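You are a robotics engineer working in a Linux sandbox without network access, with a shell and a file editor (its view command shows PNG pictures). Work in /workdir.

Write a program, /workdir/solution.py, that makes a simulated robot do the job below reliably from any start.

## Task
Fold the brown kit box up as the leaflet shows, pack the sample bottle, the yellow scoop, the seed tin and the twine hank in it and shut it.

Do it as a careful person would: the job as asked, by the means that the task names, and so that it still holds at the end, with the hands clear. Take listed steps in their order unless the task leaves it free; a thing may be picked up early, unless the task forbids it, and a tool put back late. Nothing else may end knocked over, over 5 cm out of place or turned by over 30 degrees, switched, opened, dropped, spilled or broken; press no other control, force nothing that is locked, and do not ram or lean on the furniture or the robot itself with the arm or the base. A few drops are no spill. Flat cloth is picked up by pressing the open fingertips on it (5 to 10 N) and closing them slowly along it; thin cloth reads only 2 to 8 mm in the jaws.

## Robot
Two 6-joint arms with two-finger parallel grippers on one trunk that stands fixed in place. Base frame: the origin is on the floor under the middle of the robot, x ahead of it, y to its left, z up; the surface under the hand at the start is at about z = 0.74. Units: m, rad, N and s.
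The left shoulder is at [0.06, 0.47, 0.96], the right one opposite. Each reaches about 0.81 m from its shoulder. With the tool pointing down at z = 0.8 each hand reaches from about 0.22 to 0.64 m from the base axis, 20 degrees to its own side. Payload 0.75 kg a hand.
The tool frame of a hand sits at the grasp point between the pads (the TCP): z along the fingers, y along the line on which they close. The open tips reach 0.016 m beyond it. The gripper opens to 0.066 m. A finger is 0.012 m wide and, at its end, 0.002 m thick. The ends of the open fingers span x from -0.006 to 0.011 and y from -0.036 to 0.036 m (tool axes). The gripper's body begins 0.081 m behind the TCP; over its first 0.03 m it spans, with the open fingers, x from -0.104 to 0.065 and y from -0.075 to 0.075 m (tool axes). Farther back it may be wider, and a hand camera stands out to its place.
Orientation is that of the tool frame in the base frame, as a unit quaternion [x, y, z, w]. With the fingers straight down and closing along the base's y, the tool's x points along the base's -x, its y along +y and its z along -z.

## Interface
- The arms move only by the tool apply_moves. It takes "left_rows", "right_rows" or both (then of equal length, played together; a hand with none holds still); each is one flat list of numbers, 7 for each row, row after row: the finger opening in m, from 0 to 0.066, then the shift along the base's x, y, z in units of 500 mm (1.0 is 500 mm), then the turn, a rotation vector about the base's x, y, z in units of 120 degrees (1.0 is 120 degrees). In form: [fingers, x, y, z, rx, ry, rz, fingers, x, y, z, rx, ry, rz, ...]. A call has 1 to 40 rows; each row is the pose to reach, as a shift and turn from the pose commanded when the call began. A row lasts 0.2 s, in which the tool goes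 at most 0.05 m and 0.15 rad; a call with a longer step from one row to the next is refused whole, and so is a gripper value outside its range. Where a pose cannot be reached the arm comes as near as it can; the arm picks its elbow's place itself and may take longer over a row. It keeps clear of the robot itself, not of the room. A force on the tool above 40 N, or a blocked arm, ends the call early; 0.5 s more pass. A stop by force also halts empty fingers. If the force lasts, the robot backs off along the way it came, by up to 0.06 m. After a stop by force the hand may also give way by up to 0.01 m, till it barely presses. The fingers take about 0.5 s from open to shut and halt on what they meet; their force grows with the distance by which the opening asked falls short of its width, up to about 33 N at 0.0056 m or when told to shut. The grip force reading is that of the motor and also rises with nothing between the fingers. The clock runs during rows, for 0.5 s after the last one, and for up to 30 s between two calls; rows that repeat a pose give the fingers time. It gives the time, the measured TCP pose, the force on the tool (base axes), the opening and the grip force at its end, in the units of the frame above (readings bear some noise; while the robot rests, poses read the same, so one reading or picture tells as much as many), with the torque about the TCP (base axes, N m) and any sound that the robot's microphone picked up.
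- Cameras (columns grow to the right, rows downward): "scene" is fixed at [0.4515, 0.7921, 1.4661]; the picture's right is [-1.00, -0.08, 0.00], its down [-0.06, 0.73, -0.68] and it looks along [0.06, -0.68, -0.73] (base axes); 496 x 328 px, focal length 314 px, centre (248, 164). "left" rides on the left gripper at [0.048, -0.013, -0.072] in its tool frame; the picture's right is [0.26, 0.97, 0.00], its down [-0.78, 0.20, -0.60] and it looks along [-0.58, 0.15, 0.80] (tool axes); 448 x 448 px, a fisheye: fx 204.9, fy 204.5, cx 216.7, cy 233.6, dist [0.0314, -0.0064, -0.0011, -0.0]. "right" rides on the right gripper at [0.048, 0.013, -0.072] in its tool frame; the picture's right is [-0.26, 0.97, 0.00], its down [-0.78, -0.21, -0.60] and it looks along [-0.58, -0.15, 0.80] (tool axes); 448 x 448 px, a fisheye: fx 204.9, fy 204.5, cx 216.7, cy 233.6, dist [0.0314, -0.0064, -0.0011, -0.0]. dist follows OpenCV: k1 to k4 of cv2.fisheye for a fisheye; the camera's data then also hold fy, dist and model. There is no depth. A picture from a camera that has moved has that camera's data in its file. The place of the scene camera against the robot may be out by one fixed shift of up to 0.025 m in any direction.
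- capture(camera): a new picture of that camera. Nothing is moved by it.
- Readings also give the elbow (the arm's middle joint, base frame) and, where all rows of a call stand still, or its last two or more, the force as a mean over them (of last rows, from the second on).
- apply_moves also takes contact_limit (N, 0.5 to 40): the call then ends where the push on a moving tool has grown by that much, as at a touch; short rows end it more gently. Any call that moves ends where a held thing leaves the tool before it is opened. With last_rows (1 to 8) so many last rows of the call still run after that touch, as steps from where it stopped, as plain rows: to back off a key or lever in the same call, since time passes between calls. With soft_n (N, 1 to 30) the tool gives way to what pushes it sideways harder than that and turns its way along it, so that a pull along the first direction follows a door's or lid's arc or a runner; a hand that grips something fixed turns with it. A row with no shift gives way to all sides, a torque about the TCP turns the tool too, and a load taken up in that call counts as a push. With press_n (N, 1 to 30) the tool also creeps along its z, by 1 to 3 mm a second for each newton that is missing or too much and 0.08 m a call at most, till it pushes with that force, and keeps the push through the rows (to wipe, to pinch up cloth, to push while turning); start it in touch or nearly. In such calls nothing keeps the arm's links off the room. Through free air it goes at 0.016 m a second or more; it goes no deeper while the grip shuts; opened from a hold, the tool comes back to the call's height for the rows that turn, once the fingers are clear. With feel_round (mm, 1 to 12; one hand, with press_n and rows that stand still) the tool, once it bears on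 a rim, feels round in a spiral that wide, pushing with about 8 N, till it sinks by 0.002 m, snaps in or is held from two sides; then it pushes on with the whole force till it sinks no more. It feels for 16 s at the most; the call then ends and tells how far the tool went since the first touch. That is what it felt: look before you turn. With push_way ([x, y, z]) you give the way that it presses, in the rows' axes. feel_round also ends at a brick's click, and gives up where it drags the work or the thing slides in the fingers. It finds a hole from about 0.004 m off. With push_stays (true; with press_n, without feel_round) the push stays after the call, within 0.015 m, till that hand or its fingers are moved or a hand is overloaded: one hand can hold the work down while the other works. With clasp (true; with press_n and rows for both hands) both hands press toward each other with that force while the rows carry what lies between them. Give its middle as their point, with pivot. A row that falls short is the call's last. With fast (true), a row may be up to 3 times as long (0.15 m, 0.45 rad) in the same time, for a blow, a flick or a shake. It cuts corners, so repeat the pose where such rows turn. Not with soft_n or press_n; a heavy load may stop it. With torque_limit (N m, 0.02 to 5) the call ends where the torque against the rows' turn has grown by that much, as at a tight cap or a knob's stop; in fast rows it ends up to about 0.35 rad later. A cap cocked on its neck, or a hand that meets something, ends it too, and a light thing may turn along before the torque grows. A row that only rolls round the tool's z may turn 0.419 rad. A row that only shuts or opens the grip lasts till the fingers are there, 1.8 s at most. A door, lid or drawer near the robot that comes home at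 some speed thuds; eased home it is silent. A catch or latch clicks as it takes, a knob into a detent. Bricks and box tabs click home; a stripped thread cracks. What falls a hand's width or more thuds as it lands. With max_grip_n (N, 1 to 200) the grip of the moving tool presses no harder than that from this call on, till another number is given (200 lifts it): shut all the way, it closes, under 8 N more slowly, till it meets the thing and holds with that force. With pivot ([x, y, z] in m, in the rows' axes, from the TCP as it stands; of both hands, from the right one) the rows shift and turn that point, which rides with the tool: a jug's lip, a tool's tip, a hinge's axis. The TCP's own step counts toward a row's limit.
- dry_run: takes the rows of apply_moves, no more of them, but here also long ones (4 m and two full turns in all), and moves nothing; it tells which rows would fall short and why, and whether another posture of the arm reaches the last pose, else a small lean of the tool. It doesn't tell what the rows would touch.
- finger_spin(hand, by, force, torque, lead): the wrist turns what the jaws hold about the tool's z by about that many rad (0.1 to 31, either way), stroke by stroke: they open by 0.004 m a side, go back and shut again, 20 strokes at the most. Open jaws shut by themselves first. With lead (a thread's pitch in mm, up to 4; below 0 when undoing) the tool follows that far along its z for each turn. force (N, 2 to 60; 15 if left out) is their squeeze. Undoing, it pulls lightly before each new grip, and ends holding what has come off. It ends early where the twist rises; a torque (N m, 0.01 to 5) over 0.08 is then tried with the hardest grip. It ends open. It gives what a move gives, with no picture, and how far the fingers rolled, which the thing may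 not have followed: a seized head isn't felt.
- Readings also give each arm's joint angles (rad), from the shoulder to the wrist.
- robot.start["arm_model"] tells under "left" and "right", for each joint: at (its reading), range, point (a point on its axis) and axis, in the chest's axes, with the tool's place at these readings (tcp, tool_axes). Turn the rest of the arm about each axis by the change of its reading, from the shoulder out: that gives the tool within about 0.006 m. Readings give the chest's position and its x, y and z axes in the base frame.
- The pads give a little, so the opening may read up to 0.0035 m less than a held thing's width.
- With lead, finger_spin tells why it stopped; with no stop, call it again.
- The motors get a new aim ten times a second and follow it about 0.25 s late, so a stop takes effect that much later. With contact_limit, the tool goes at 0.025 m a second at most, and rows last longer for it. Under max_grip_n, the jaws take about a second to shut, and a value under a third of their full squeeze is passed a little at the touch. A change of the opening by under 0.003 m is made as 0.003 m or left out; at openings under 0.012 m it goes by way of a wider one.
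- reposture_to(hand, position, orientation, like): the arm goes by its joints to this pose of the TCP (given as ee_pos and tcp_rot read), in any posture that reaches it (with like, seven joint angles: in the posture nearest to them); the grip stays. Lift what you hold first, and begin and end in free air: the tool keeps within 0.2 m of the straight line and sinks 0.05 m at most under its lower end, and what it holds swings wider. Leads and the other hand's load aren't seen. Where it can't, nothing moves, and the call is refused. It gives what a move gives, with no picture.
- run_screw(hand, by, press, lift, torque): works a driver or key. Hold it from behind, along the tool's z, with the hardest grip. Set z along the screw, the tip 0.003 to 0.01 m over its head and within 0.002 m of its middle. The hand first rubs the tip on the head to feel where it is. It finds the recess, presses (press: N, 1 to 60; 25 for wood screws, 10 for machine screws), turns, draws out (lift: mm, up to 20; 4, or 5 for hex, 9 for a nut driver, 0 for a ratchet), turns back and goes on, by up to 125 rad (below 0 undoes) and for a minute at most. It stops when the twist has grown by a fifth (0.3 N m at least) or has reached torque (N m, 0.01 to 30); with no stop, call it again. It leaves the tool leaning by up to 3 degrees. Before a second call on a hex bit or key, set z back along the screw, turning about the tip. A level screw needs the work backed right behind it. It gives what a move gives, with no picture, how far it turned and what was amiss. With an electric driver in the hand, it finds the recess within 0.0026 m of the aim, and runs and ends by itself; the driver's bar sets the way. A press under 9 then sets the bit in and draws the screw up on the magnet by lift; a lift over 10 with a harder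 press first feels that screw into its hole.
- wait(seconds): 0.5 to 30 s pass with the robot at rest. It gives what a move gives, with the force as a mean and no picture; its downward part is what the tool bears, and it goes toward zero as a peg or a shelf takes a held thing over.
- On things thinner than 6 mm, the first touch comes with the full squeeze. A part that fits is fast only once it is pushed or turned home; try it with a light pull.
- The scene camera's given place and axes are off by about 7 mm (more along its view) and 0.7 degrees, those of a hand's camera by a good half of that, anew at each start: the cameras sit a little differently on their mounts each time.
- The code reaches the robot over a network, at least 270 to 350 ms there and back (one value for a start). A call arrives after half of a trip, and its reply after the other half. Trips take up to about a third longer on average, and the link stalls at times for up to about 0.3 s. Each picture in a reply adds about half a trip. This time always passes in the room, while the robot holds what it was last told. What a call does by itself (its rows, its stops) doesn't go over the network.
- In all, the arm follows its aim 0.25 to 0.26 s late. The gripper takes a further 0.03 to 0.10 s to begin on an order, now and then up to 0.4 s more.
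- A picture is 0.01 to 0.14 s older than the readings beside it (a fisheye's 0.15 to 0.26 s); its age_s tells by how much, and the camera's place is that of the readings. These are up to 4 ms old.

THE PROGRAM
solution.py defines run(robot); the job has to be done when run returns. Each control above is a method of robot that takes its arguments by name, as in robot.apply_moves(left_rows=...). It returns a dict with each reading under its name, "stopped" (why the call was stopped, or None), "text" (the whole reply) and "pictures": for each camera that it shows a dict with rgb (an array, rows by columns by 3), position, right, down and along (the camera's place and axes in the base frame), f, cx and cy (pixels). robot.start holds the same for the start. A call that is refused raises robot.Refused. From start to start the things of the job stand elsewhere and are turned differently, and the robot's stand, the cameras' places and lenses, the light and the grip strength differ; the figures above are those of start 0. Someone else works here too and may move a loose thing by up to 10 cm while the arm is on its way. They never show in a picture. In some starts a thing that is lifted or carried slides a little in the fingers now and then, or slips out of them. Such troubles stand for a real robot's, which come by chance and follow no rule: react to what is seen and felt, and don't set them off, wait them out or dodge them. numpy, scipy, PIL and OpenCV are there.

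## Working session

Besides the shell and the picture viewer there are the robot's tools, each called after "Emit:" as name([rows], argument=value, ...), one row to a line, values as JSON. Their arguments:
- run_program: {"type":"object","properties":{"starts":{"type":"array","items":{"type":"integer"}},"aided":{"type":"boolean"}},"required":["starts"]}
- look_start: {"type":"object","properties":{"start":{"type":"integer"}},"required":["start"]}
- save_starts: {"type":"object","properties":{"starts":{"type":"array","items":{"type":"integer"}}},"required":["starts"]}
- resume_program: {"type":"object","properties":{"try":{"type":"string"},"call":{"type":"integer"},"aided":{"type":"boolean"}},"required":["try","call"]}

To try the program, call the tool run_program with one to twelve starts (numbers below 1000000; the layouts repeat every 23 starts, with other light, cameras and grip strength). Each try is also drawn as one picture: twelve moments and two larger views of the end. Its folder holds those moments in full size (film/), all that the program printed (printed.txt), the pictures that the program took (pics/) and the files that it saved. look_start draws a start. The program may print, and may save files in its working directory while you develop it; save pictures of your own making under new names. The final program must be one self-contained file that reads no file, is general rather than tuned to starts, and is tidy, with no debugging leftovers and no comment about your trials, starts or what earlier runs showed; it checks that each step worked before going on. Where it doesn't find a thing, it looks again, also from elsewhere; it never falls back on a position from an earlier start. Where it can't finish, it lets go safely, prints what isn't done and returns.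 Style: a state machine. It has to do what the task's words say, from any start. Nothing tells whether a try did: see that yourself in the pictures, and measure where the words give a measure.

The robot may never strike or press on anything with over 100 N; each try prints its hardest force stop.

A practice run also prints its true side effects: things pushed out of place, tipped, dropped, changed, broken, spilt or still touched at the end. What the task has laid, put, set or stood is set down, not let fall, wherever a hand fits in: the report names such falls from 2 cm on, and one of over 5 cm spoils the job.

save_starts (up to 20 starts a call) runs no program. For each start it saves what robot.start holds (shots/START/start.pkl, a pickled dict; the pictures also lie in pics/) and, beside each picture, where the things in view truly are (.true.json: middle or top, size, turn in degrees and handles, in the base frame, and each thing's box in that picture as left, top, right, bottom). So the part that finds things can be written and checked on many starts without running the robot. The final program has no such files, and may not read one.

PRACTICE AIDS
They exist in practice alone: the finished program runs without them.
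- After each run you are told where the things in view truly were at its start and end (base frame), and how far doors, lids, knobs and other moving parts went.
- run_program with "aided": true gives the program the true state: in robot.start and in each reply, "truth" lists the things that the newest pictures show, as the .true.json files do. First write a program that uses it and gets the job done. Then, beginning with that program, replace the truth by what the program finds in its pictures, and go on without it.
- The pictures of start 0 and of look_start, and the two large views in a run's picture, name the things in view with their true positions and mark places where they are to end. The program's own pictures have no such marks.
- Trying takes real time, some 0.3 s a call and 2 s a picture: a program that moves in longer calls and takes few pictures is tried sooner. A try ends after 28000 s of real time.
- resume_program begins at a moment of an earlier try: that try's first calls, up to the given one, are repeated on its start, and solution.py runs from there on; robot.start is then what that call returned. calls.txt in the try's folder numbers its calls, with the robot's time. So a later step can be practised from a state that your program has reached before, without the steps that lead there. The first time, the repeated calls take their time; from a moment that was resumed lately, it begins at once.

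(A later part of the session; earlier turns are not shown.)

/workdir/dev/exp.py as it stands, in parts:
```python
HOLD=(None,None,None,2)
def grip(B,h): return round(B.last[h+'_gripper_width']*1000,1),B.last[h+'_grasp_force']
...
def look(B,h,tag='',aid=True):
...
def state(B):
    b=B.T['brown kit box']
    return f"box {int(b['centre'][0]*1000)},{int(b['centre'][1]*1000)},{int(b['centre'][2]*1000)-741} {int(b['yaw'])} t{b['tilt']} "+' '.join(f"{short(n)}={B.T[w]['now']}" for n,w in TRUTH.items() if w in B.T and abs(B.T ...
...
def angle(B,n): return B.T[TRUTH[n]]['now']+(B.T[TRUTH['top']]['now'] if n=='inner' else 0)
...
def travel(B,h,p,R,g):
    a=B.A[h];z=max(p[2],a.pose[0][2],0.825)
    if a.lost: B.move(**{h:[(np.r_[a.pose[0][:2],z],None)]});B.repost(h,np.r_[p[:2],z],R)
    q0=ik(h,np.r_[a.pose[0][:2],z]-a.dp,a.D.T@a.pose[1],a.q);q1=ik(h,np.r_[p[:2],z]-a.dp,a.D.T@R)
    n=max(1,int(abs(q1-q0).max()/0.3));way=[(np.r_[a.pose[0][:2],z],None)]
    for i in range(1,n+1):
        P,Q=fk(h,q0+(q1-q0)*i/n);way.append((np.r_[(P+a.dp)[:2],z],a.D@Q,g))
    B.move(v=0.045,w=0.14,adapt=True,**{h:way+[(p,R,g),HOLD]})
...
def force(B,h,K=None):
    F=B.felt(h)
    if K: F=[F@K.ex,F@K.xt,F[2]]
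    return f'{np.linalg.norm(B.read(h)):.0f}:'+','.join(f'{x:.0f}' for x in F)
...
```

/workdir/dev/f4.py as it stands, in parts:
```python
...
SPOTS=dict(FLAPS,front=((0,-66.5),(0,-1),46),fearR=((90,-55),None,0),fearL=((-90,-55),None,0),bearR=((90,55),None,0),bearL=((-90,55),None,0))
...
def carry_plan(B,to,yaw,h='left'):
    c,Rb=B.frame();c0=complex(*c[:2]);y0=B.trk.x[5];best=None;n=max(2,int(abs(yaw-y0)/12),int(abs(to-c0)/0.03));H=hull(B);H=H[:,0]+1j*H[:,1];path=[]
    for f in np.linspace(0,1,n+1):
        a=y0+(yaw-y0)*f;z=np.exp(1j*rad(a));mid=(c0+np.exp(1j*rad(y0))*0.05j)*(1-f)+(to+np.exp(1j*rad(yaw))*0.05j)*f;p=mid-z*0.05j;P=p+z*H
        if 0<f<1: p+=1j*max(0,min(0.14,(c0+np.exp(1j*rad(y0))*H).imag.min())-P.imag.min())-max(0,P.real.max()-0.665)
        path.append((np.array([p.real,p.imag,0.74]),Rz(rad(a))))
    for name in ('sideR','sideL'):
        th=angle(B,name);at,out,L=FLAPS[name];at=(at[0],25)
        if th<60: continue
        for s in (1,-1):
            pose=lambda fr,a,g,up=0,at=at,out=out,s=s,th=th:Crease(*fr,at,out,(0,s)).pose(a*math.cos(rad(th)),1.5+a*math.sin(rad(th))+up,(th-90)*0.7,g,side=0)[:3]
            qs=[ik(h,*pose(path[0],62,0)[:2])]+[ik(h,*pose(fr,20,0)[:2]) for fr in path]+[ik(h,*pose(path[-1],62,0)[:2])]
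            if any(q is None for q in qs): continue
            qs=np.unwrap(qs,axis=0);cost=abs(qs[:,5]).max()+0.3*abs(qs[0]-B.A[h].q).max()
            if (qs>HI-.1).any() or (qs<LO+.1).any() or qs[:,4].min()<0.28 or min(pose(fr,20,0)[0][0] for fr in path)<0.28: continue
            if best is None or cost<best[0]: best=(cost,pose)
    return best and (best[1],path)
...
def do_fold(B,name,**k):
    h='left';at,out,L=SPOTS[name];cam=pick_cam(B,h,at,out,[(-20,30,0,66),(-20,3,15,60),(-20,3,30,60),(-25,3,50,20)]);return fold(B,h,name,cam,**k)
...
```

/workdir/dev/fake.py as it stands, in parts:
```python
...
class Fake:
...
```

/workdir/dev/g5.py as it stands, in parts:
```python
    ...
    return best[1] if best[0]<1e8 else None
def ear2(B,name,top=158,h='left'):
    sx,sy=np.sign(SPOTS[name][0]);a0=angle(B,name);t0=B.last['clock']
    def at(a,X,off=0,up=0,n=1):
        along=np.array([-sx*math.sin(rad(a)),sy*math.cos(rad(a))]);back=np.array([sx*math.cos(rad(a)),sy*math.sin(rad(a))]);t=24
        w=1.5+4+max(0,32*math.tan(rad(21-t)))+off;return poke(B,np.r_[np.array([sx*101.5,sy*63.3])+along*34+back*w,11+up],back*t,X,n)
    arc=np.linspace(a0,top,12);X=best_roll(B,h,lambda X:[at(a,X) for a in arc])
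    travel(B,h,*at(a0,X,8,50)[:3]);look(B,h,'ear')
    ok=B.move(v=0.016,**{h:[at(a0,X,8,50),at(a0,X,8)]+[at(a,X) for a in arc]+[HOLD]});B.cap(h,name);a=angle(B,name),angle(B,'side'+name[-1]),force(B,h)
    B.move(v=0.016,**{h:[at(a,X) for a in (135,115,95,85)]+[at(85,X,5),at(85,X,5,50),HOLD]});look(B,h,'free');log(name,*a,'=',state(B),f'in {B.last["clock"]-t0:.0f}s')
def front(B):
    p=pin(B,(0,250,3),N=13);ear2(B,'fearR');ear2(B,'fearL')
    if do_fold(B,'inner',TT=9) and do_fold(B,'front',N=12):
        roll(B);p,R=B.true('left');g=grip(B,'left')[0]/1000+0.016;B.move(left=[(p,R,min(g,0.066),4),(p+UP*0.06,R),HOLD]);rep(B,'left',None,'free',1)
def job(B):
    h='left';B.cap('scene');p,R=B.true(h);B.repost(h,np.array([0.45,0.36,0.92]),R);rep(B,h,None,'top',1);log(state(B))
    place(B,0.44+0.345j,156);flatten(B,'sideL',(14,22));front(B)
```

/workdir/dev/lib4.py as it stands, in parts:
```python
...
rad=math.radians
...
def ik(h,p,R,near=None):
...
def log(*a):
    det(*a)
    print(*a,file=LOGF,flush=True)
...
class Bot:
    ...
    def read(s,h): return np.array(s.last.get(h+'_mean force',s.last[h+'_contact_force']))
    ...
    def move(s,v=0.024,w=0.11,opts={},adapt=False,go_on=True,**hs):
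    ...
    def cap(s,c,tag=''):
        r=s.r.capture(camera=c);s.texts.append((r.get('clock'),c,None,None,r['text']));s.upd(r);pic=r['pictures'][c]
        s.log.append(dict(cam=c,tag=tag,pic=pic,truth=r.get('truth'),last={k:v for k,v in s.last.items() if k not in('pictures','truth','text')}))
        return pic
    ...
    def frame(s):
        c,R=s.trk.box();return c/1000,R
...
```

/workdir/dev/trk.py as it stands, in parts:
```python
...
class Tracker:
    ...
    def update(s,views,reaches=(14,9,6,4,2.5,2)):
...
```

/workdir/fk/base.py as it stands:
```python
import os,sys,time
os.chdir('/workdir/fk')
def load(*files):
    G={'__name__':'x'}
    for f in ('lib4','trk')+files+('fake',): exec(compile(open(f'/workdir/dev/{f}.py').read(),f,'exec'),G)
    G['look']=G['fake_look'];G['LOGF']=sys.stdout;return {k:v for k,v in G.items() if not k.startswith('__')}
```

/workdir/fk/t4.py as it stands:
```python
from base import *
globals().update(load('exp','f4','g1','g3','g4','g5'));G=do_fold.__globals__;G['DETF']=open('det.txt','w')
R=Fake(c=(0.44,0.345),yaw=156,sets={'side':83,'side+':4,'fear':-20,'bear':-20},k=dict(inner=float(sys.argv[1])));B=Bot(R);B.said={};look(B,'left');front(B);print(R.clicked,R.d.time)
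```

```bash
cd /workdir; python - <<'EOF'
s=open('dev/g5.py').read()
i=s.index('def ear2');j=s.index('def front')
s=s[:i]+'''def ear2(B,name,top=158,h='left'):
    sx,sy=np.sign(SPOTS[name][0]);t0=B.last['clock'];line=name
    def at(a,s,g,up=0,n=1):
        c,Rb=B.frame();along=np.array([-sx*math.sin(rad(a)),sy*math.cos(rad(a)),0]);X=s*Rb@along;R=np.array([X,np.cross(-UP,X),-UP]).T
        lean=38/math.tan(rad(np.interp(a,[a0,70],[b0,89])))
        return c+Rb@(np.array([sx*(101.5+lean),sy*63.3,29+up])+along*30)/1000-R@[0.0047,0,0.016],R,g/1000,n
    for stroke in range(3):
        a0=angle(B,name);b0=angle(B,'side'+name[-1])
        if a0>80: break
        def reach(s):
            q=ik(h,*at(a0,s,0)[:2]);return -99 if abs(q[5])>3 else min(top,a0+math.degrees(3-q[5]*np.sign(ik(h,*at(a0+5,s,0)[:2],q)[5]-q[5])))
        s=max((1,-1),key=reach);end=reach(s)
        travel(B,h,*at(a0,s,26,35)[:3]);look(B,h,'ear');a0=angle(B,name);low=0.58*end-3
        B.move(v=0.016,opts=dict(max_grip_n=12),**{h:[at(a0,s,26,35),at(a0,s,26),at(a0,s,0,n=2),(None,None,None,3)]});w=grip(B,h)
        B.move(w=0.14,**{h:[at(a,s,0) for a in np.linspace(a0,end,int((end-a0)/8)+2)]+[HOLD]});B.cap(h,name);line+=f' {a0:.0f}>{angle(B,name):.0f}/{end:.0f} side {angle(B,"side"+name[-1]):.0f} {w} {force(B,h)}'
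        B.move(w=0.14,opts=dict(max_grip_n=200),**{h:[at(a,s,0) for a in np.linspace(end,low,int((end-low)/8)+2)]+[at(low,s,20,n=3),at(low,s,20,35),HOLD]});look(B,h,'free')
    log(line,'=',state(B),f'in {B.last["clock"]-t0:.0f}s')
'''+s[j:]
open('dev/g5.py','w').write(s)
EOF
cd fk; python t4.py 0.8; grep '^  [0-9]' det.txt | head -12
```

```text
pin (200, 0.9) [-0. -0. -0.] 11:-0,-0,13 r0.65
fearR -20>156/158 side 88 (2.9, 9.5) 13:-1,0,1 = box 440,345,0 156 t0 siR=87.6 feR=89.3 beR=-20.0 siL=84.3 feL=-20.0 beL=-20.0 in 18s
fearL -20>158/158 side 87 (2.9, 9.6) 14:2,-1,1 = box 440,345,0 155 t0 siR=85.1 feR=88.2 siL=86.8 feL=89.8 in 18s
inner psi69 r0.43 0 A>35 8 B>65 26 Z>138! 72 Z>170 = 90 in 54s
front psi75 r0.41 0 A>37 15 B>55 26 Z>81 = 40 in 38s
roll box 438,341,0 156 t0 fro=39.7 top=1.2 inn=86.7 siR=83.0 feR=87.9 beR=-20.0 siL=74.0 feL=86.8 beL=-19.2
up H7 V2 [[-62.5, 37.6], [3.5, 37.7]] 16:7,0,4 g 66.0 0.0 box 438,341,0 156 t0 fro=86.9 top=1.4 inn=85.7 feR=89.2 siL=75.2 feL=92.0 beL=-19.1 
  H7 V3 [[-63.0, 37.6], [3.0, 37.7]] 15:7,1,5 g 66.0 0.0 box 438,341,0 156 t0 fro=87.1 top=1.3 feR=89.3 feL=91.9 
tilt H7 V3 [[-37.5, 84.8], [5.1, 34.4]] 11:8,-1,1 g 66.0 0.0 box 437,341,0 156 t0 fro=82.7 top=1.2 inn=85.6 feR=89.1 siL=75.4 feL=89.8 beL=-19.3 
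  H9 V2 [[-38.6, 85.8], [3.7, 35.2]] 10:11,-2,0 g 66.0 0.0 box 437,341,1 156 t0 fro=84.8 siL=75.5 
over H9 V2 [[-25.6, 66.5], [0.4, 35.3]] 12:8,-0,1 g 40.6 1.9 box 437,341,0 156 t0 fro=89.8 inn=85.5 feR=89.8 siL=76.3 feL=89.9 
90 H6 V6 [[-35.7, 50.6], [1.0, 33.4]] 19:5,-1,3 g 40.5 1.5 box 437,341,0 156 t0 fro=88.7 top=2.8 inn=92.6 feR=89.6 siL=77.2 feL=92.7 beL=-19.4 
  H5 V4 [[-35.2, 50.5], [1.7, 33.5]] 18:4,-0,2 g 40.6 1.9 box 437,341,0 156 t0 fro=87.5 top=2.9 inn=93.7 feR=89.4 siL=77.5 feL=90.9 
115 H4 V8 [[-32.7, 38.8], [1.0, 32.0]] 14:3,2,7 g 34.4 1.3 box 437,341,0 156 t0 fro=88.8 top=5.2 inn=110.2 feR=89.6 siL=81.2 feL=89.5 beL=-19.5 
  H3 V8 [[-32.8, 38.6], [1.0, 31.8]] 13:2,3,7 g 34.5 1.6 box 437,341,0 156 t0 fro=88.6 top=5.3 inn=110.3 feR=89.5 siL=81.3 
140 H4 V8 [[-26.4, 31.1], [0.2, 29.4]] 13:3,4,13 g 26.7 6.5 box 437,341,0 156 t0 fro=89.9 top=8.8 inn=123.9 siR=84.0 feR=89.8 siL=83.5 feL=89.7 beL=-19.6 
  H3 V10 [[-26.1, 30.7], [0.3, 29.0]] 13:1,6,14 g 26.5 5.5 box 437,341,0 156 t0 fro=89.8 top=8.7 inn=124.9 siR=84.5 feR=89.7 siL=84.1 
160 H4 V8 [[-19.7, 26.7], [0.1, 26.5]] 23:1,6,18 g 19.8 17.1 box 437,340,0 156 t0 fro=90.2 top=17.3 inn=132.3 siR=86.1 feR=89.8 siL=85.9 feL=89.8 
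  H3 V12 [[-17.9, 24.7], [0.1, 24.5]] 23:0,6,18 g 18.0 11.1 box 437,340,0 156 t0 fro=90.3 top=22.8 inn=132.4 siR=87.0 feR=89.9 siL=86.8 feL=89.9 beL=-19.7 
180 H3 V10 [[-8.2, 14.6], [-0.1, 14.9]] 16:0,1,11 g 8.1 24.8 box 437,340,0 156 t0 fro=90.7 top=43.7 inn=135.2 siR=88.9 siL=88.7 
  H1 V11 [[-7.6, 10.0], [0.2, 10.3]] 12:-0,-0,7 g 7.8 24.1 box 437,341,0 156 t0 fro=90.5 top=42.4 inn=137.2 siR=88.8 
free  12:-2,-6,-2 g 24.7 3.1 box 436,337,47 156 t13 fro=88.8 top=30.6 inn=124.2 lid=2.4 fla=9.7 siR=89.1 feR=89.6 feL=89.6 beL=-19.8 (200, 0.9)
False 164.10000000005545
  0.2 I[-15.9, 2.9] s-0 12:1,-0,14 [6.5, 13.3] -> 37 35 [10, 88, 89] (54.7, 4.3) 16:8,3,13 [-11.6, 3.8] 23 
  8.3 I[-17.3, 2.9] s0 12:0,-1,14 [6.6] -> 65 65 [9, 87, 89] (47.6, 0.0) 19:8,-1,12 [-10.1, 4.2] 37 
  25.8 I[-20.5, 2.9] s0 12:0,-1,14 [] -> 178 138 [8, 87, 88] (7.0, 2.5) 21:5,1,19 [-12.5, 14.7] 49 
  72.1 I[-41.3, 2.9] s-0 12:1,-0,14 [] -> 178 170 [13, 86, 87] (10.9, 0.8) 11:2,0,14 [-38.6, 4.2] 37 
  0.3 I[-12.3, 3.0] s0 11:0,-1,12 [8.4, 9.4, 8.5, 9.1] -> 40 37 [4, 86, 87] (47.9, 9.0) 17:6,1,12 [1.3, 4.7] 36 
  14.9 I[-13.8, 2.9] s0 10:0,-1,12 [] -> 60 55 [3, 86, 87] (48.5, 6.0) 17:8,0,10 [-3.9, 4.2] 34 
  26.0 I[-17.4, 2.9] s0 10:0,-1,12 [] -> 84 81 [3, 88, 87] (42.3, 6.1) 14:8,-1,11 [-8.6, 4.6] 41 
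```

```bash
cd /workdir; tail -3 runs/045_start17/calls.txt; bash mk.sh dev/lib4.py dev/trk.py dev/exp.py dev/f4.py dev/g1.py dev/g3.py dev/g4.py dev/g5.py
```

```text
77 156.8 s capture
78 163.1 s apply_moves
79 163.4 s capture
```

Emit:
resume_program(try="045_start17", call=79, aided=true)

```text
start 17: the program ran to its end; ended at 178 s after 8 calls; force stops 1, the hardest at 44 N; side effects: none; picture: runs/046_start17/film.png
truly, at the start (base frame, m): brown kit box middle [0.467, 0.322, 0.741], turned 29.0 degrees; sample bottle middle [0.611, -0.046, 0.759], turned -109.0 degrees; brown kit box inside top [0.466, 0.323, 0.743], turned 29.0 degrees; yellow scoop middle [0.576, -0.147, 0.759], turned -109.0 degrees; seed tin middle [0.534, -0.011, 0.759], turned -109.0 degrees; twine hank middle [0.498, -0.115, 0.759], turned -109.0 degrees; brown kit box left front ear middle [0.403, 0.183, 0.741], turned to -0.0 degrees (shut 90.0, open 0.0); brown kit box left side middle [0.359, 0.262, 0.741], turned to 0.0 degrees (shut 90.0, open 0.0); brown kit box front wall middle [0.51, 0.245, 0.741], turned to -0.0 degrees (shut 90.0, open 0.0); brown kit box wall top middle [0.522, 0.223, 0.741], turned to -0.0 degrees (shut 90.0, open 0.0); brown kit box inner wall middle [0.534, 0.202, 0.741], turned to -0.0 degrees (shut 90.0, open 0.0); brown kit box left back ear middle [0.317, 0.338, 0.741], turned to 0.0 degrees (shut 90.0, open 0.0); brown kit box back wall middle [0.424, 0.399, 0.741], turned to -0.0 degrees (shut 90.0, open 0.0); brown kit box left lid wing middle [0.283, 0.418, 0.741], turned to 0.0 degrees (shut 90.0, open 0.0); brown kit box right front ear middle [0.618, 0.303, 0.741], turned to -0.0 degrees (shut 90.0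, open 0.0); brown kit box right side middle [0.574, 0.382, 0.741], turned to 0.0 degrees (shut 90.0, open 0.0)
truly, at the end (base frame, m): brown kit box middle [0.439, 0.349, 0.742], turned 156.0 degrees; sample bottle middle [0.611, -0.046, 0.759], turned -109.0 degrees; brown kit box inside top [0.439, 0.347, 0.743], turned 156.0 degrees; yellow scoop middle [0.576, -0.147, 0.759], turned -109.0 degrees; seed tin middle [0.534, -0.011, 0.759], turned -109.0 degrees; twine hank middle [0.498, -0.115, 0.759], turned -109.0 degrees; brown kit box right side middle [0.346, 0.39, 0.763], turned to 89.4 degrees (shut 90.0, open 0.0); brown kit box right back ear middle [0.302, 0.317, 0.763], turned to -26.0 degrees (shut 90.0, open 0.0); brown kit box right front ear middle [0.371, 0.475, 0.763], turned to -25.7 degrees (shut 90.0, open 0.0); brown kit box back wall middle [0.403, 0.268, 0.742], turned to 0.0 degrees (shut 90.0, open 0.0); brown kit box front wall middle [0.475, 0.429, 0.742], turned to 0.1 degrees (shut 90.0, open 0.0); brown kit box right lid wing middle [0.265, 0.236, 0.742], turned to 0.0 degrees (shut 90.0, open 0.0); brown kit box wall top middle [0.485, 0.452, 0.742], turned to -0.0 degrees (shut 90.0, open 0.0); brown kit box lid middle [0.369, 0.192, 0.742], turned to -0.1 degrees (shut 90.0, open 0.0); brown kit box inner wall middle [0.495, 0.474, 0.742], turned to -0.0 degrees (shut 90.0, open 0.0); brown kit box left side middle [0.537, 0.305, 0.762], turned to 74.5 degrees (shut 90.0, open 0.0)
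truly, parts that move: brown kit box left front ear turns from 90 (shut) to 0 (open) degrees: -0 at the start, -1.3 to -0 on the way, -1.3 at the end; brown kit box left side turns from 90 (shut) to 0 (open) degrees: 0 at the start, 0 to 74.6 on the way, 74.5 at the end; brown kit box front wall turns from 90 (shut) to 0 (open) degrees: -0 at the start, -0 to 0.2 on the way, 0.1 at the end; brown kit box wall top turns from 90 (shut) to 0 (open) degrees: -0 at the start, -0 to -0 on the way, -0 at the end; brown kit box inner wall turns from 90 (shut) to 0 (open) degrees: -0 at the start, -0 to -0 on the way, -0 at the end; brown kit box left back ear turns from 90 (shut) to 0 (open) degrees: 0 at the start, -1.3 to 0 on the way, -1.3 at the end; brown kit box back wall turns from 90 (shut) to 0 (open) degrees: -0 at the start, -0 to 0.1 on the way, 0 at the end; brown kit box left lid wing turns from 90 (shut) to 0 (open) degrees: 0 at the start, 0 to 0 on the way, 0 at the end
```

```bash
cd /workdir; cat runs/046_start17/out.txt | cut -c1-170;  grep '^  [0-9]' runs/046_start17/det.txt | cut -c1-150
```

```text
box 471,363,1 154 t0 
                                                                              ~~~~~~^^^^^^^^^^^^^^
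  File "solution.py", line 360, in crease
    return Crease(*B.frame(),at,out,cam)
  File "solution.py", line 190, in __init__
    s.o=c+Rb@np.array([at[0],at[1],0])/1000;s.ex=Rb@np.array([out[0],out[1],0.]);s.xt=Rb@np.array([cam[0],cam[1],0.])
                                                                                                   ~~~^^^
TypeError: 'NoneType' object is not subscriptable
```

```bash
cd /workdir; sed -i "s/    place(B,0.44+0.345j,156);flatten(B,'sideL',(14,22));front(B)/    arrange(B,['sideL']);flatten(B,'sideL',(14,22));place(B,0.44+0.345j,156);log(state(B),B.last['clock']);front(B)/" dev/g5.py; sed -i 's/cost>0.2/cost>0.2/; s/qs\[:,4\].min()<0.28/qs[:,4].min()<0.32/' dev/f4.py; bash mk.sh dev/lib4.py dev/trk.py dev/exp.py dev/f4.py dev/g1.py dev/g3.py dev/g4.py dev/g5.py
cat > fk/t5.py <<'EOF'
from base import *
globals().update(load('exp','f4','g1','g3','g4','g5'));G=do_fold.__globals__;G['DETF']=open('det.txt','w')
R=Fake(c=(0.471,0.363),yaw=154,sets={'sideR':85,'sideR+':4,'sideL':72,'fearR':-26,'bearR':-26},k=dict(inner=1.2));B=Bot(R);B.said={};job(B);print(R.clicked,R.d.time)
EOF
cd fk; python t5.py | cut -c1-170
```

```text
box 471,363,0 153 t0 
 d42 135 [[-41.1, 4.5], [-20.8, 25.5]] 14:3,3,13 g 29.2 4.5 box 469,360,0 89 t0 siL=134.0 feL=-4.0 beL=-4.5 
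 152 P14 [[-47.7, 11.7], [-20.6, 23.4]] 14:5,3,17 g 29.5 5.3 box 469,360,0 89 t0 siL=135.9 feL=-6.3 beL=-7.0 
 168 P22 [[-48.3, 16.2], [-19.2, 20.1]] 29:5,5,28 g 29.3 4.7 box 469,360,0 89 t0 siL=138.8 feL=-9.2 beL=-10.0 
sideL a31 = box 468,368,0 89 t0 siL=78.5 in 20s
box 439,344,0 155 t0  44.2
pin (200, 0.9) [-0. -0. -0.] 11:-0,-0,13 r0.65
fearR -26>156/158 side 89 (2.9, 9.5) 13:-1,-0,1 = box 439,344,0 155 t0 siR=89.5 feR=89.2 siL=75.8 in 16s
fearL -0>157/158 side 87 (5.3, 12.0) 14:2,-0,1 = box 440,344,0 155 t0 siR=87.2 feR=88.2 siL=78.3 feL=89.8 in 17s
inner psi69 r0.43 0 A>33 8 B>58 22 B>65 26 Z>137! 72 Z>165! = 89 in 67s
front psi75 r0.41 0 A>35 14 B>55 25 Z>72 = 35 in 37s
roll box 437,341,0 156 t0 fro=35.0 top=84.5 siR=85.1 feR=87.0 beR=-26.0 siL=68.9 feL=89.6
up H7 V2 [[-57.7, 38.8], [8.3, 39.4]] 16:9,2,5 g 66.0 0.0 box 437,341,0 156 t0 fro=80.9 top=81.6 feR=93.6 siL=72.5 feL=118.4 
  H10 V4 [[-63.0, 39.0], [3.0, 39.1]] 16:9,3,7 g 66.0 0.0 box 436,341,0 156 t0 fro=87.2 top=79.9 siR=85.8 feR=101.5 siL=75.4 feL=127.2 
tilt H10 V4 [[-38.7, 85.0], [3.8, 34.5]] 12:10,-1,2 g 66.0 0.0 box 436,340,0 156 t0 fro=84.8 top=79.4 siR=86.8 feR=92.9 siL=73.8 feL=121.2 
  H11 V3 [[-39.1, 85.6], [3.2, 35.0]] 11:12,-2,1 g 66.0 0.0 box 436,340,0 156 t0 fro=85.3 top=79.2 inn=-1.0 siR=86.9 feR=93.4 siL=74.0 feL=121.7 
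over H11 V3 [[-25.2, 66.6], [0.8, 35.3]] 12:10,-0,2 g 40.7 2.2 box 436,340,1 156 t0 fro=88.7 top=78.6 siR=87.3 feR=97.5 siL=76.0 feL=126.8 
90 H8 V7 [[-41.1, 49.1], [-0.0, 38.4]] 16:6,2,8 g 42.5 0.0 box 436,340,0 156 t0 fro=90.3 top=84.0 inn=1.6 siR=88.8 feR=97.9 siL=83.9 feL=137.0 
  H6 V8 [[-41.4, 48.8], [0.3, 38.0]] 14:4,4,9 g 43.1 0.2 box 436,340,0 156 t0 fro=89.6 top=85.2 inn=1.4 siR=89.0 feR=97.1 siL=84.6 feL=136.8 
115 H5 V12 [[-40.4, 44.1], [-0.2, 43.1]] 20:3,6,23 g 40.2 10.7 box 436,340,0 156 t0 fro=90.2 top=89.0 inn=3.6 siR=90.0 feR=97.5 siL=91.5 feL=142.3 
  H4 V16 [[-39.2, 44.1], [0.1, 43.3]] 23:1,7,26 g 39.3 7.5 box 436,340,0 156 t0 fro=90.0 top=89.6 inn=3.3 feR=97.1 feL=141.2 
  ! row 2: the force on the tool passed its limit 3
140 H5 V16 [[-32.7, 46.4], [-2.0, 47.4]] 2:1,1,3 g 30.7 0.0 box 436,340,0 156 t0 fro=84.6 top=92.9 inn=1.8 feR=89.5 siL=88.6 feL=133.2 
free  8:0,1,0 g 46.7 0.0 box 436,340,0 156 t0 fro=44.8 top=87.6 siR=89.7 feR=89.2 siL=71.0 feL=89.9 (200, 0.9)
False 211.20000000028034
```

Emit:
resume_program(try="045_start17", call=79, aided=true)

```text
start 17: the program ran to its end; ended at 498 s after 174 calls; force stops 3, the hardest at 51 N; side effects: none; picture: runs/047_start17/film.png
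truly, at the start (base frame, m): brown kit box middle [0.467, 0.322, 0.741], turned 29.0 degrees; sample bottle middle [0.611, -0.046, 0.759], turned -109.0 degrees; brown kit box inside top [0.466, 0.323, 0.743], turned 29.0 degrees; yellow scoop middle [0.576, -0.147, 0.759], turned -109.0 degrees; seed tin middle [0.534, -0.011, 0.759], turned -109.0 degrees; twine hank middle [0.498, -0.115, 0.759], turned -109.0 degrees; brown kit box left front ear middle [0.403, 0.183, 0.741], turned to -0.0 degrees (shut 90.0, open 0.0); brown kit box left side middle [0.359, 0.262, 0.741], turned to 0.0 degrees (shut 90.0, open 0.0); brown kit box front wall middle [0.51, 0.245, 0.741], turned to -0.0 degrees (shut 90.0, open 0.0); brown kit box wall top middle [0.522, 0.223, 0.741], turned to -0.0 degrees (shut 90.0, open 0.0); brown kit box inner wall middle [0.534, 0.202, 0.741], turned to -0.0 degrees (shut 90.0, open 0.0); brown kit box left back ear middle [0.317, 0.338, 0.741], turned to 0.0 degrees (shut 90.0, open 0.0); brown kit box back wall middle [0.424, 0.399, 0.741], turned to -0.0 degrees (shut 90.0, open 0.0); brown kit box left lid wing middle [0.283, 0.418, 0.741], turned to 0.0 degrees (shut 90.0, open 0.0); brown kit box right front ear middle [0.618, 0.303, 0.741], turned to -0.0 degrees (shut 90.0, open 0.0); brown kit box right side middle [0.574, 0.382, 0.741], turned to 0.0 degrees (shut 90.0, open 0.0)
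truly, at the end (base frame, m): brown kit box middle [0.389, 0.221, 0.742], turned 154.0 degrees; sample bottle middle [0.611, -0.046, 0.759], turned -109.0 degrees; brown kit box inside top [0.389, 0.219, 0.743], turned 154.0 degrees; yellow scoop middle [0.576, -0.147, 0.759], turned -109.0 degrees; seed tin middle [0.534, -0.011, 0.759], turned -109.0 degrees; twine hank middle [0.498, -0.115, 0.759], turned -109.0 degrees; brown kit box inner wall middle [0.432, 0.308, 0.788], turned to 3.2 degrees (shut 90.0, open 0.0); brown kit box back wall middle [0.351, 0.142, 0.742], turned to -0.0 degrees (shut 90.0, open 0.0); brown kit box lid middle [0.314, 0.067, 0.741], turned to 0.0 degrees (shut 90.0, open 0.0); brown kit box wall top middle [0.435, 0.315, 0.765], turned to 76.6 degrees (shut 90.0, open 0.0); brown kit box front wall middle [0.427, 0.298, 0.751], turned to 27.2 degrees (shut 90.0, open 0.0); brown kit box left front ear middle [0.487, 0.246, 0.766], turned to 84.8 degrees (shut 90.0, open 0.0); brown kit box right front ear middle [0.35, 0.313, 0.764], turned to 84.7 degrees (shut 90.0, open 0.0); brown kit box left back ear middle [0.448, 0.095, 0.762], turned to -8.5 degrees (shut 90.0, open 0.0); brown kit box right back ear middle [0.25, 0.194, 0.762], turned to -25.9 degrees (shut 90.0, open 0.0); brown kit box right lid wing middle [0.212, 0.114, 0.742], turned to 0.3 degrees (shut 90.0, open 0.0)
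truly, parts that move: brown kit box left front ear turns from 90 (shut) to 0 (open) degrees: -0 at the start, -20.7 to 157.6 on the way, 84.8 at the end; brown kit box left side turns from 90 (shut) to 0 (open) degrees: 0 at the start, 0 to 144.2 on the way, 83.5 at the end; brown kit box front wall turns from 90 (shut) to 0 (open) degrees: -0 at the start, -0.5 to 70.8 on the way, 27.2 at the end; brown kit box wall top turns from 90 (shut) to 0 (open) degrees: -0 at the start, -0 to 153.9 on the way, 76.6 at the end; brown kit box inner wall turns from 90 (shut) to 0 (open) degrees: -0 at the start, -0.5 to 16.9 on the way, 3.2 at the end; brown kit box left back ear turns from 90 (shut) to 0 (open) degrees: 0 at the start, -21 to 0 on the way, -8.5 at the end; brown kit box back wall turns from 90 (shut) to 0 (open) degrees: -0 at the start, -1.1 to -0 on the way, -0 at the end; brown kit box left lid wing turns from 90 (shut) to 0 (open) degrees: 0 at the start, 0 to 0.1 on the way, 0.1 at the end
```

```bash
cd /workdir; cat runs/047_start17/out.txt | cut -c1-170;  grep '^  [0-9]' runs/047_start17/det.txt | cut -c1-150
```

```text
box 471,363,1 154 t0 
 d42 135 [[-47.9, -1.9], [-29.1, 17.0]] 16:-0,-2,15 g 26.7 0.1 box 470,354,0 89 t0 feR=-25.7 siL=138.1 feL=-7.8 beL=-7.7 
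 152 P14 [[-54.0, 6.0], [-27.6, 17.1]] 20:6,-8,20 g 28.6 5.6 box 469,355,0 89 t0 siL=144.2 feL=-16.0 beL=-16.2 
  ! row 5 (left hand): the force on the tool passed its limit a 6
 168 P22 [[-49.1, 14.2], [-22.6, 19.4]] 10:4,-7,7 g 27.0 1.2 box 470,356,0 89 t0 siL=141.6 feL=-17.1 beL=-17.4 
sideL a31 = box 468,365,1 90 t0 siR=89.1 siL=84.1 feL=-8.4 beL=-8.5 in 24s
box 440,341,1 155 t0  218.9
pin (142, 0.8402366863905325) [-0. -1. -1.] 18:2,3,19 r0.65
fearR -26>157/158 side 90 (2.4, 13.2) 15:-1,-5,-1 = box 440,341,1 155 t1 fro=1.0 siR=88.9 feR=85.2 in 20s
fearL -8>158/158 side 91 (2.7, 13.4) 19:-5,-1,2 = box 443,339,1 155 t0 fro=1.1 siL=84.4 feL=82.0 in 23s
  ! row 25 (left hand): the force on the tool passed its limit  33
inner psi69 r0.43 0 A>36 4 B>47 12 B>60 21 B>62 23 Z>100! 40 miss 38 Z>161! = 89 in 102s
  ! row 14 (left hand): the force on the tool passed its limit  16
front psi74 r0.42 0 A>9! 4 B>14! 8 B>15! 9 B>58 27 Z>71! = 34 in 77s
roll box 426,298,1 156 t0 fro=34.5 top=83.0 inn=5.9 siR=87.0 feR=85.2 beR=-26.0 siL=83.5 feL=85.3 beL=-8.5
up H7 V2 [[-75.6, 30.7], [-10.8, 29.9]] 15:-1,0,-1 g 64.8 0.6 box 406,256,1 156 t0 fro=33.2 feR=84.9 feL=85.0 
  H10 V-1 [[-81.7, 33.6], [-16.9, 32.0]] 10:-0,8,-2 g 64.8 0.3 box 403,251,1 156 t0 fro=32.9 
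tilt H10 V-1 [[-58.8, 88.5], [-18.7, 37.5]] 14:-0,1,0 g 64.8 0.0 box 402,247,1 156 t0 fro=32.6 
  H13 V-0 [[-62.4, 89.5], [-22.9, 38.2]] 13:1,-0,1 g 64.8 0.0 box 402,247,1 156 t0  
over H13 V-0 [[-48.1, 68.3], [-23.9, 36.8]] 12:1,-2,1 g 39.7 0.1 box 402,246,1 156 t0 fro=28.7 top=87.0 inn=6.0 
90 H10 V4 [[-60.6, 39.9], [-19.7, 27.6]] 15:0,0,-0 g 42.7 0.0 box 398,242,1 156 t0 fro=26.1 top=83.6 
  H13 V-0 [[-65.3, 45.5], [-24.4, 33.3]] 17:0,-2,0 g 42.7 0.2 box 398,241,1 156 t0 fro=27.8 
115 H12 V4 [[-62.4, 26.4], [-22.8, 24.1]] 17:1,-1,-1 g 39.7 0.0 box 397,240,1 156 t0 fro=27.9 beR=-25.9 
  H15 V-0 [[-67.3, 26.4], [-27.7, 24.3]] 12:-0,-0,-4 g 39.7 0.2 box 396,238,1 156 t0  
140 H16 V-0 [[-58.9, 19.9], [-30.8, 21.4]] 6:-0,-0,-0 g 28.1 0.1 box 395,234,1 156 t0 fro=28.1 feR=84.8 feL=84.9 
  H19 V-2 [[-64.3, 20.0], [-36.3, 21.3]] 4:1,2,-1 g 28.1 0.4 box 394,232,1 156 t0 fro=28.2 
160 H20 V-4 [[-56.1, 18.6], [-40.7, 19.2]] 10:-0,4,1 g 15.4 0.6 box 391,226,1 155 t0 fro=27.6 top=80.1 inn=5.1 feR=84.7 feL=84.8 
  H23 V-4 [[-60.0, 17.7], [-44.7, 18.3]] 8:1,3,-0 g 15.4 0.1 box 390,224,1 155 t0 fro=27.7 
180 H23 V-6 [[-55.3, 18.4], [-44.2, 18.3]] 17:-1,4,4 g 11.1 19.4 box 391,224,1 154 t0 fro=27.8 top=76.6 inn=2.4 
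  H26 V-3 [[-55.6, 18.2], [-44.5, 17.9]] 16:4,1,6 g 11.1 19.3 box 391,224,1 154 t0 fro=27.6 top=76.7 
free  9:-1,-1,-0 g 27.5 0.0 box 389,221,1 154 t0 fro=27.2 top=76.6 inn=3.2 (68, 0.78)
  0.2 I[-13.3, 1.1] s-0 19:1,-1,21 [7.7, 18.2] -> 37 36 [21, 85, 82] (54.0, 8.9) 27:9,-4,20 [-19.1, 2.3] 24 
  3.5 I[-17.8, 0.7] s0 17:-2,3,18 [4.2] -> 50 47 [31, 85, 82] (53.7, 5.1) 28:6,2,24 [-21.2, 1.3] 29 
  11.8 I[-16.9, 0.8] s-0 15:1,-5,16 [2.1, 3.7, 12.4] -> 65 60 [43, 85, 82] (45.9, 8.3) 23:9,5,18 [-16.0, 0.2] 36 
  21.3 I[-18.8, 0.4] s-0 16:-0,0,17 [5.4] -> 65 62 [47, 85, 82] (47.8, 0.9) 27:5,-0,22 [-20.9, 2.0] 26 
  23.4 I[-21.2, 0.7] s-0 18:-4,7,19 [5.6] -> 178 100 [85, 85, 82] (32.9, 5.1) 5:0,-2,6 [-21.3, 2.3] 50 STOP
  38.0 I[-30.0, 2.9] s-0 16:-3,7,16 [] -> 178 161 [154, 96, 96] (8.1, 18.6) 13:-4,-5,12 [-37.0, -4.0] 48 
  0.0 I[-18.8, 2.2] s1 16:-0,1,18 [6.3, 9.6, 10.4, 0.7] -> 40 9 [109, 85, 85] (39.4, 0.2) 24:-6,4,16 [-17.7, -0.4] 32 
  3.6 I[-19.3, 2.6] s0 13:1,-3,14 [4.9] -> 50 14 [98, 85, 85] (49.4, 0.0) 19:1,-1,14 [-24.0, 0.3] 30 
  8.3 I[-19.7, 2.8] s0 15:1,-3,16 [5.5] -> 60 15 [90, 85, 85] (50.2, 0.1) 5:-1,2,6 [-22.3, 2.7] 19 STOP
  9.3 I[-20.1, 3.1] s-0 11:-1,2,12 [3.1, 4.2] -> 60 58 [84, 86, 85] (43.5, 1.2) 22:-3,4,11 [-24.6, -0.9] 34 
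  27.1 I[-24.5, 3.2] s0 9:1,-1,11 [] -> 84 71 [83, 87, 86] (38.3, 0.0) 10:2,1,8 [-29.6, 0.7] 29 
```

```bash
cd /workdir; cat runs/047_start17/printed.txt | head -20 | cut -c1-400; python - <<'EOF'
import pickle
T=pickle.load(open('runs/047_start17/texts.pkl','rb'))
print([t[4][:300] for t in T if 'stopped' in t[4] and 'held' not in t[4]][:3])
print(T[30][4])
EOF
grep -n '!' runs/047_start17/det.txt | cut -c1-200 | head -20
```

```text
[]
clock: 239.8
left_ee_pos: [0.3973, 0.4117, 0.7903]
left_tcp_rot: [0.428, 0.903, 0.003, 0.029]
left_contact_force: [9.7, -3.5, -8.8]
left_moment: [-0.16, -0.3, 0.26]
left_gripper_width: 0.0024
left_grasp_force: 13.1
left_joint angles: [0.164, 0.311, 0.0, 2.176, 0.019, 0.599, -0.737]
left_elbow: [0.2062, 0.4457, 1.2281]
right_ee_pos: [0.3377, 0.1037, 0.7591]
right_tcp_rot: [-0.514, 0.8, 0.165, 0.263]
right_contact_force: [2.0, 3.4, 17.1]
right_moment: [0.29, -0.15, -0.06]
right_gripper_width: 0.03
right_grasp_force: 0.1
right_joint angles: [1.117, 0.922, 0.0, 1.267, 0.023, 0.321, -0.045]
right_elbow: [0.1798, -0.223, 1.094]
left joints allow a turn about the tool's z of: [2.269, -3.84]
chest position: [-0.0001, -0.0001, 0.9599]
chest axes: [[1.0, 0.0, 0.0002], [0.0, 1.0, 0.0001], [-0.0002, -0.0001, 1.0]]
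stops so far: 2, the hardest at 51 N
8:  ! row 5 (left hand): the force on the tool passed its limit a 6
22:  ! row 25 (left hand): the force on the tool passed its limit  33
26:inner psi69 r0.43 0 A>36 4 B>47 12 B>60 21 B>62 23 Z>100! 40 miss 38 Z>161! = 89 in 102s
30:  ! row 14 (left hand): the force on the tool passed its limit  16
34:front psi74 r0.42 0 A>9! 4 B>14! 8 B>15! 9 B>58 27 Z>71! = 34 in 77s
```

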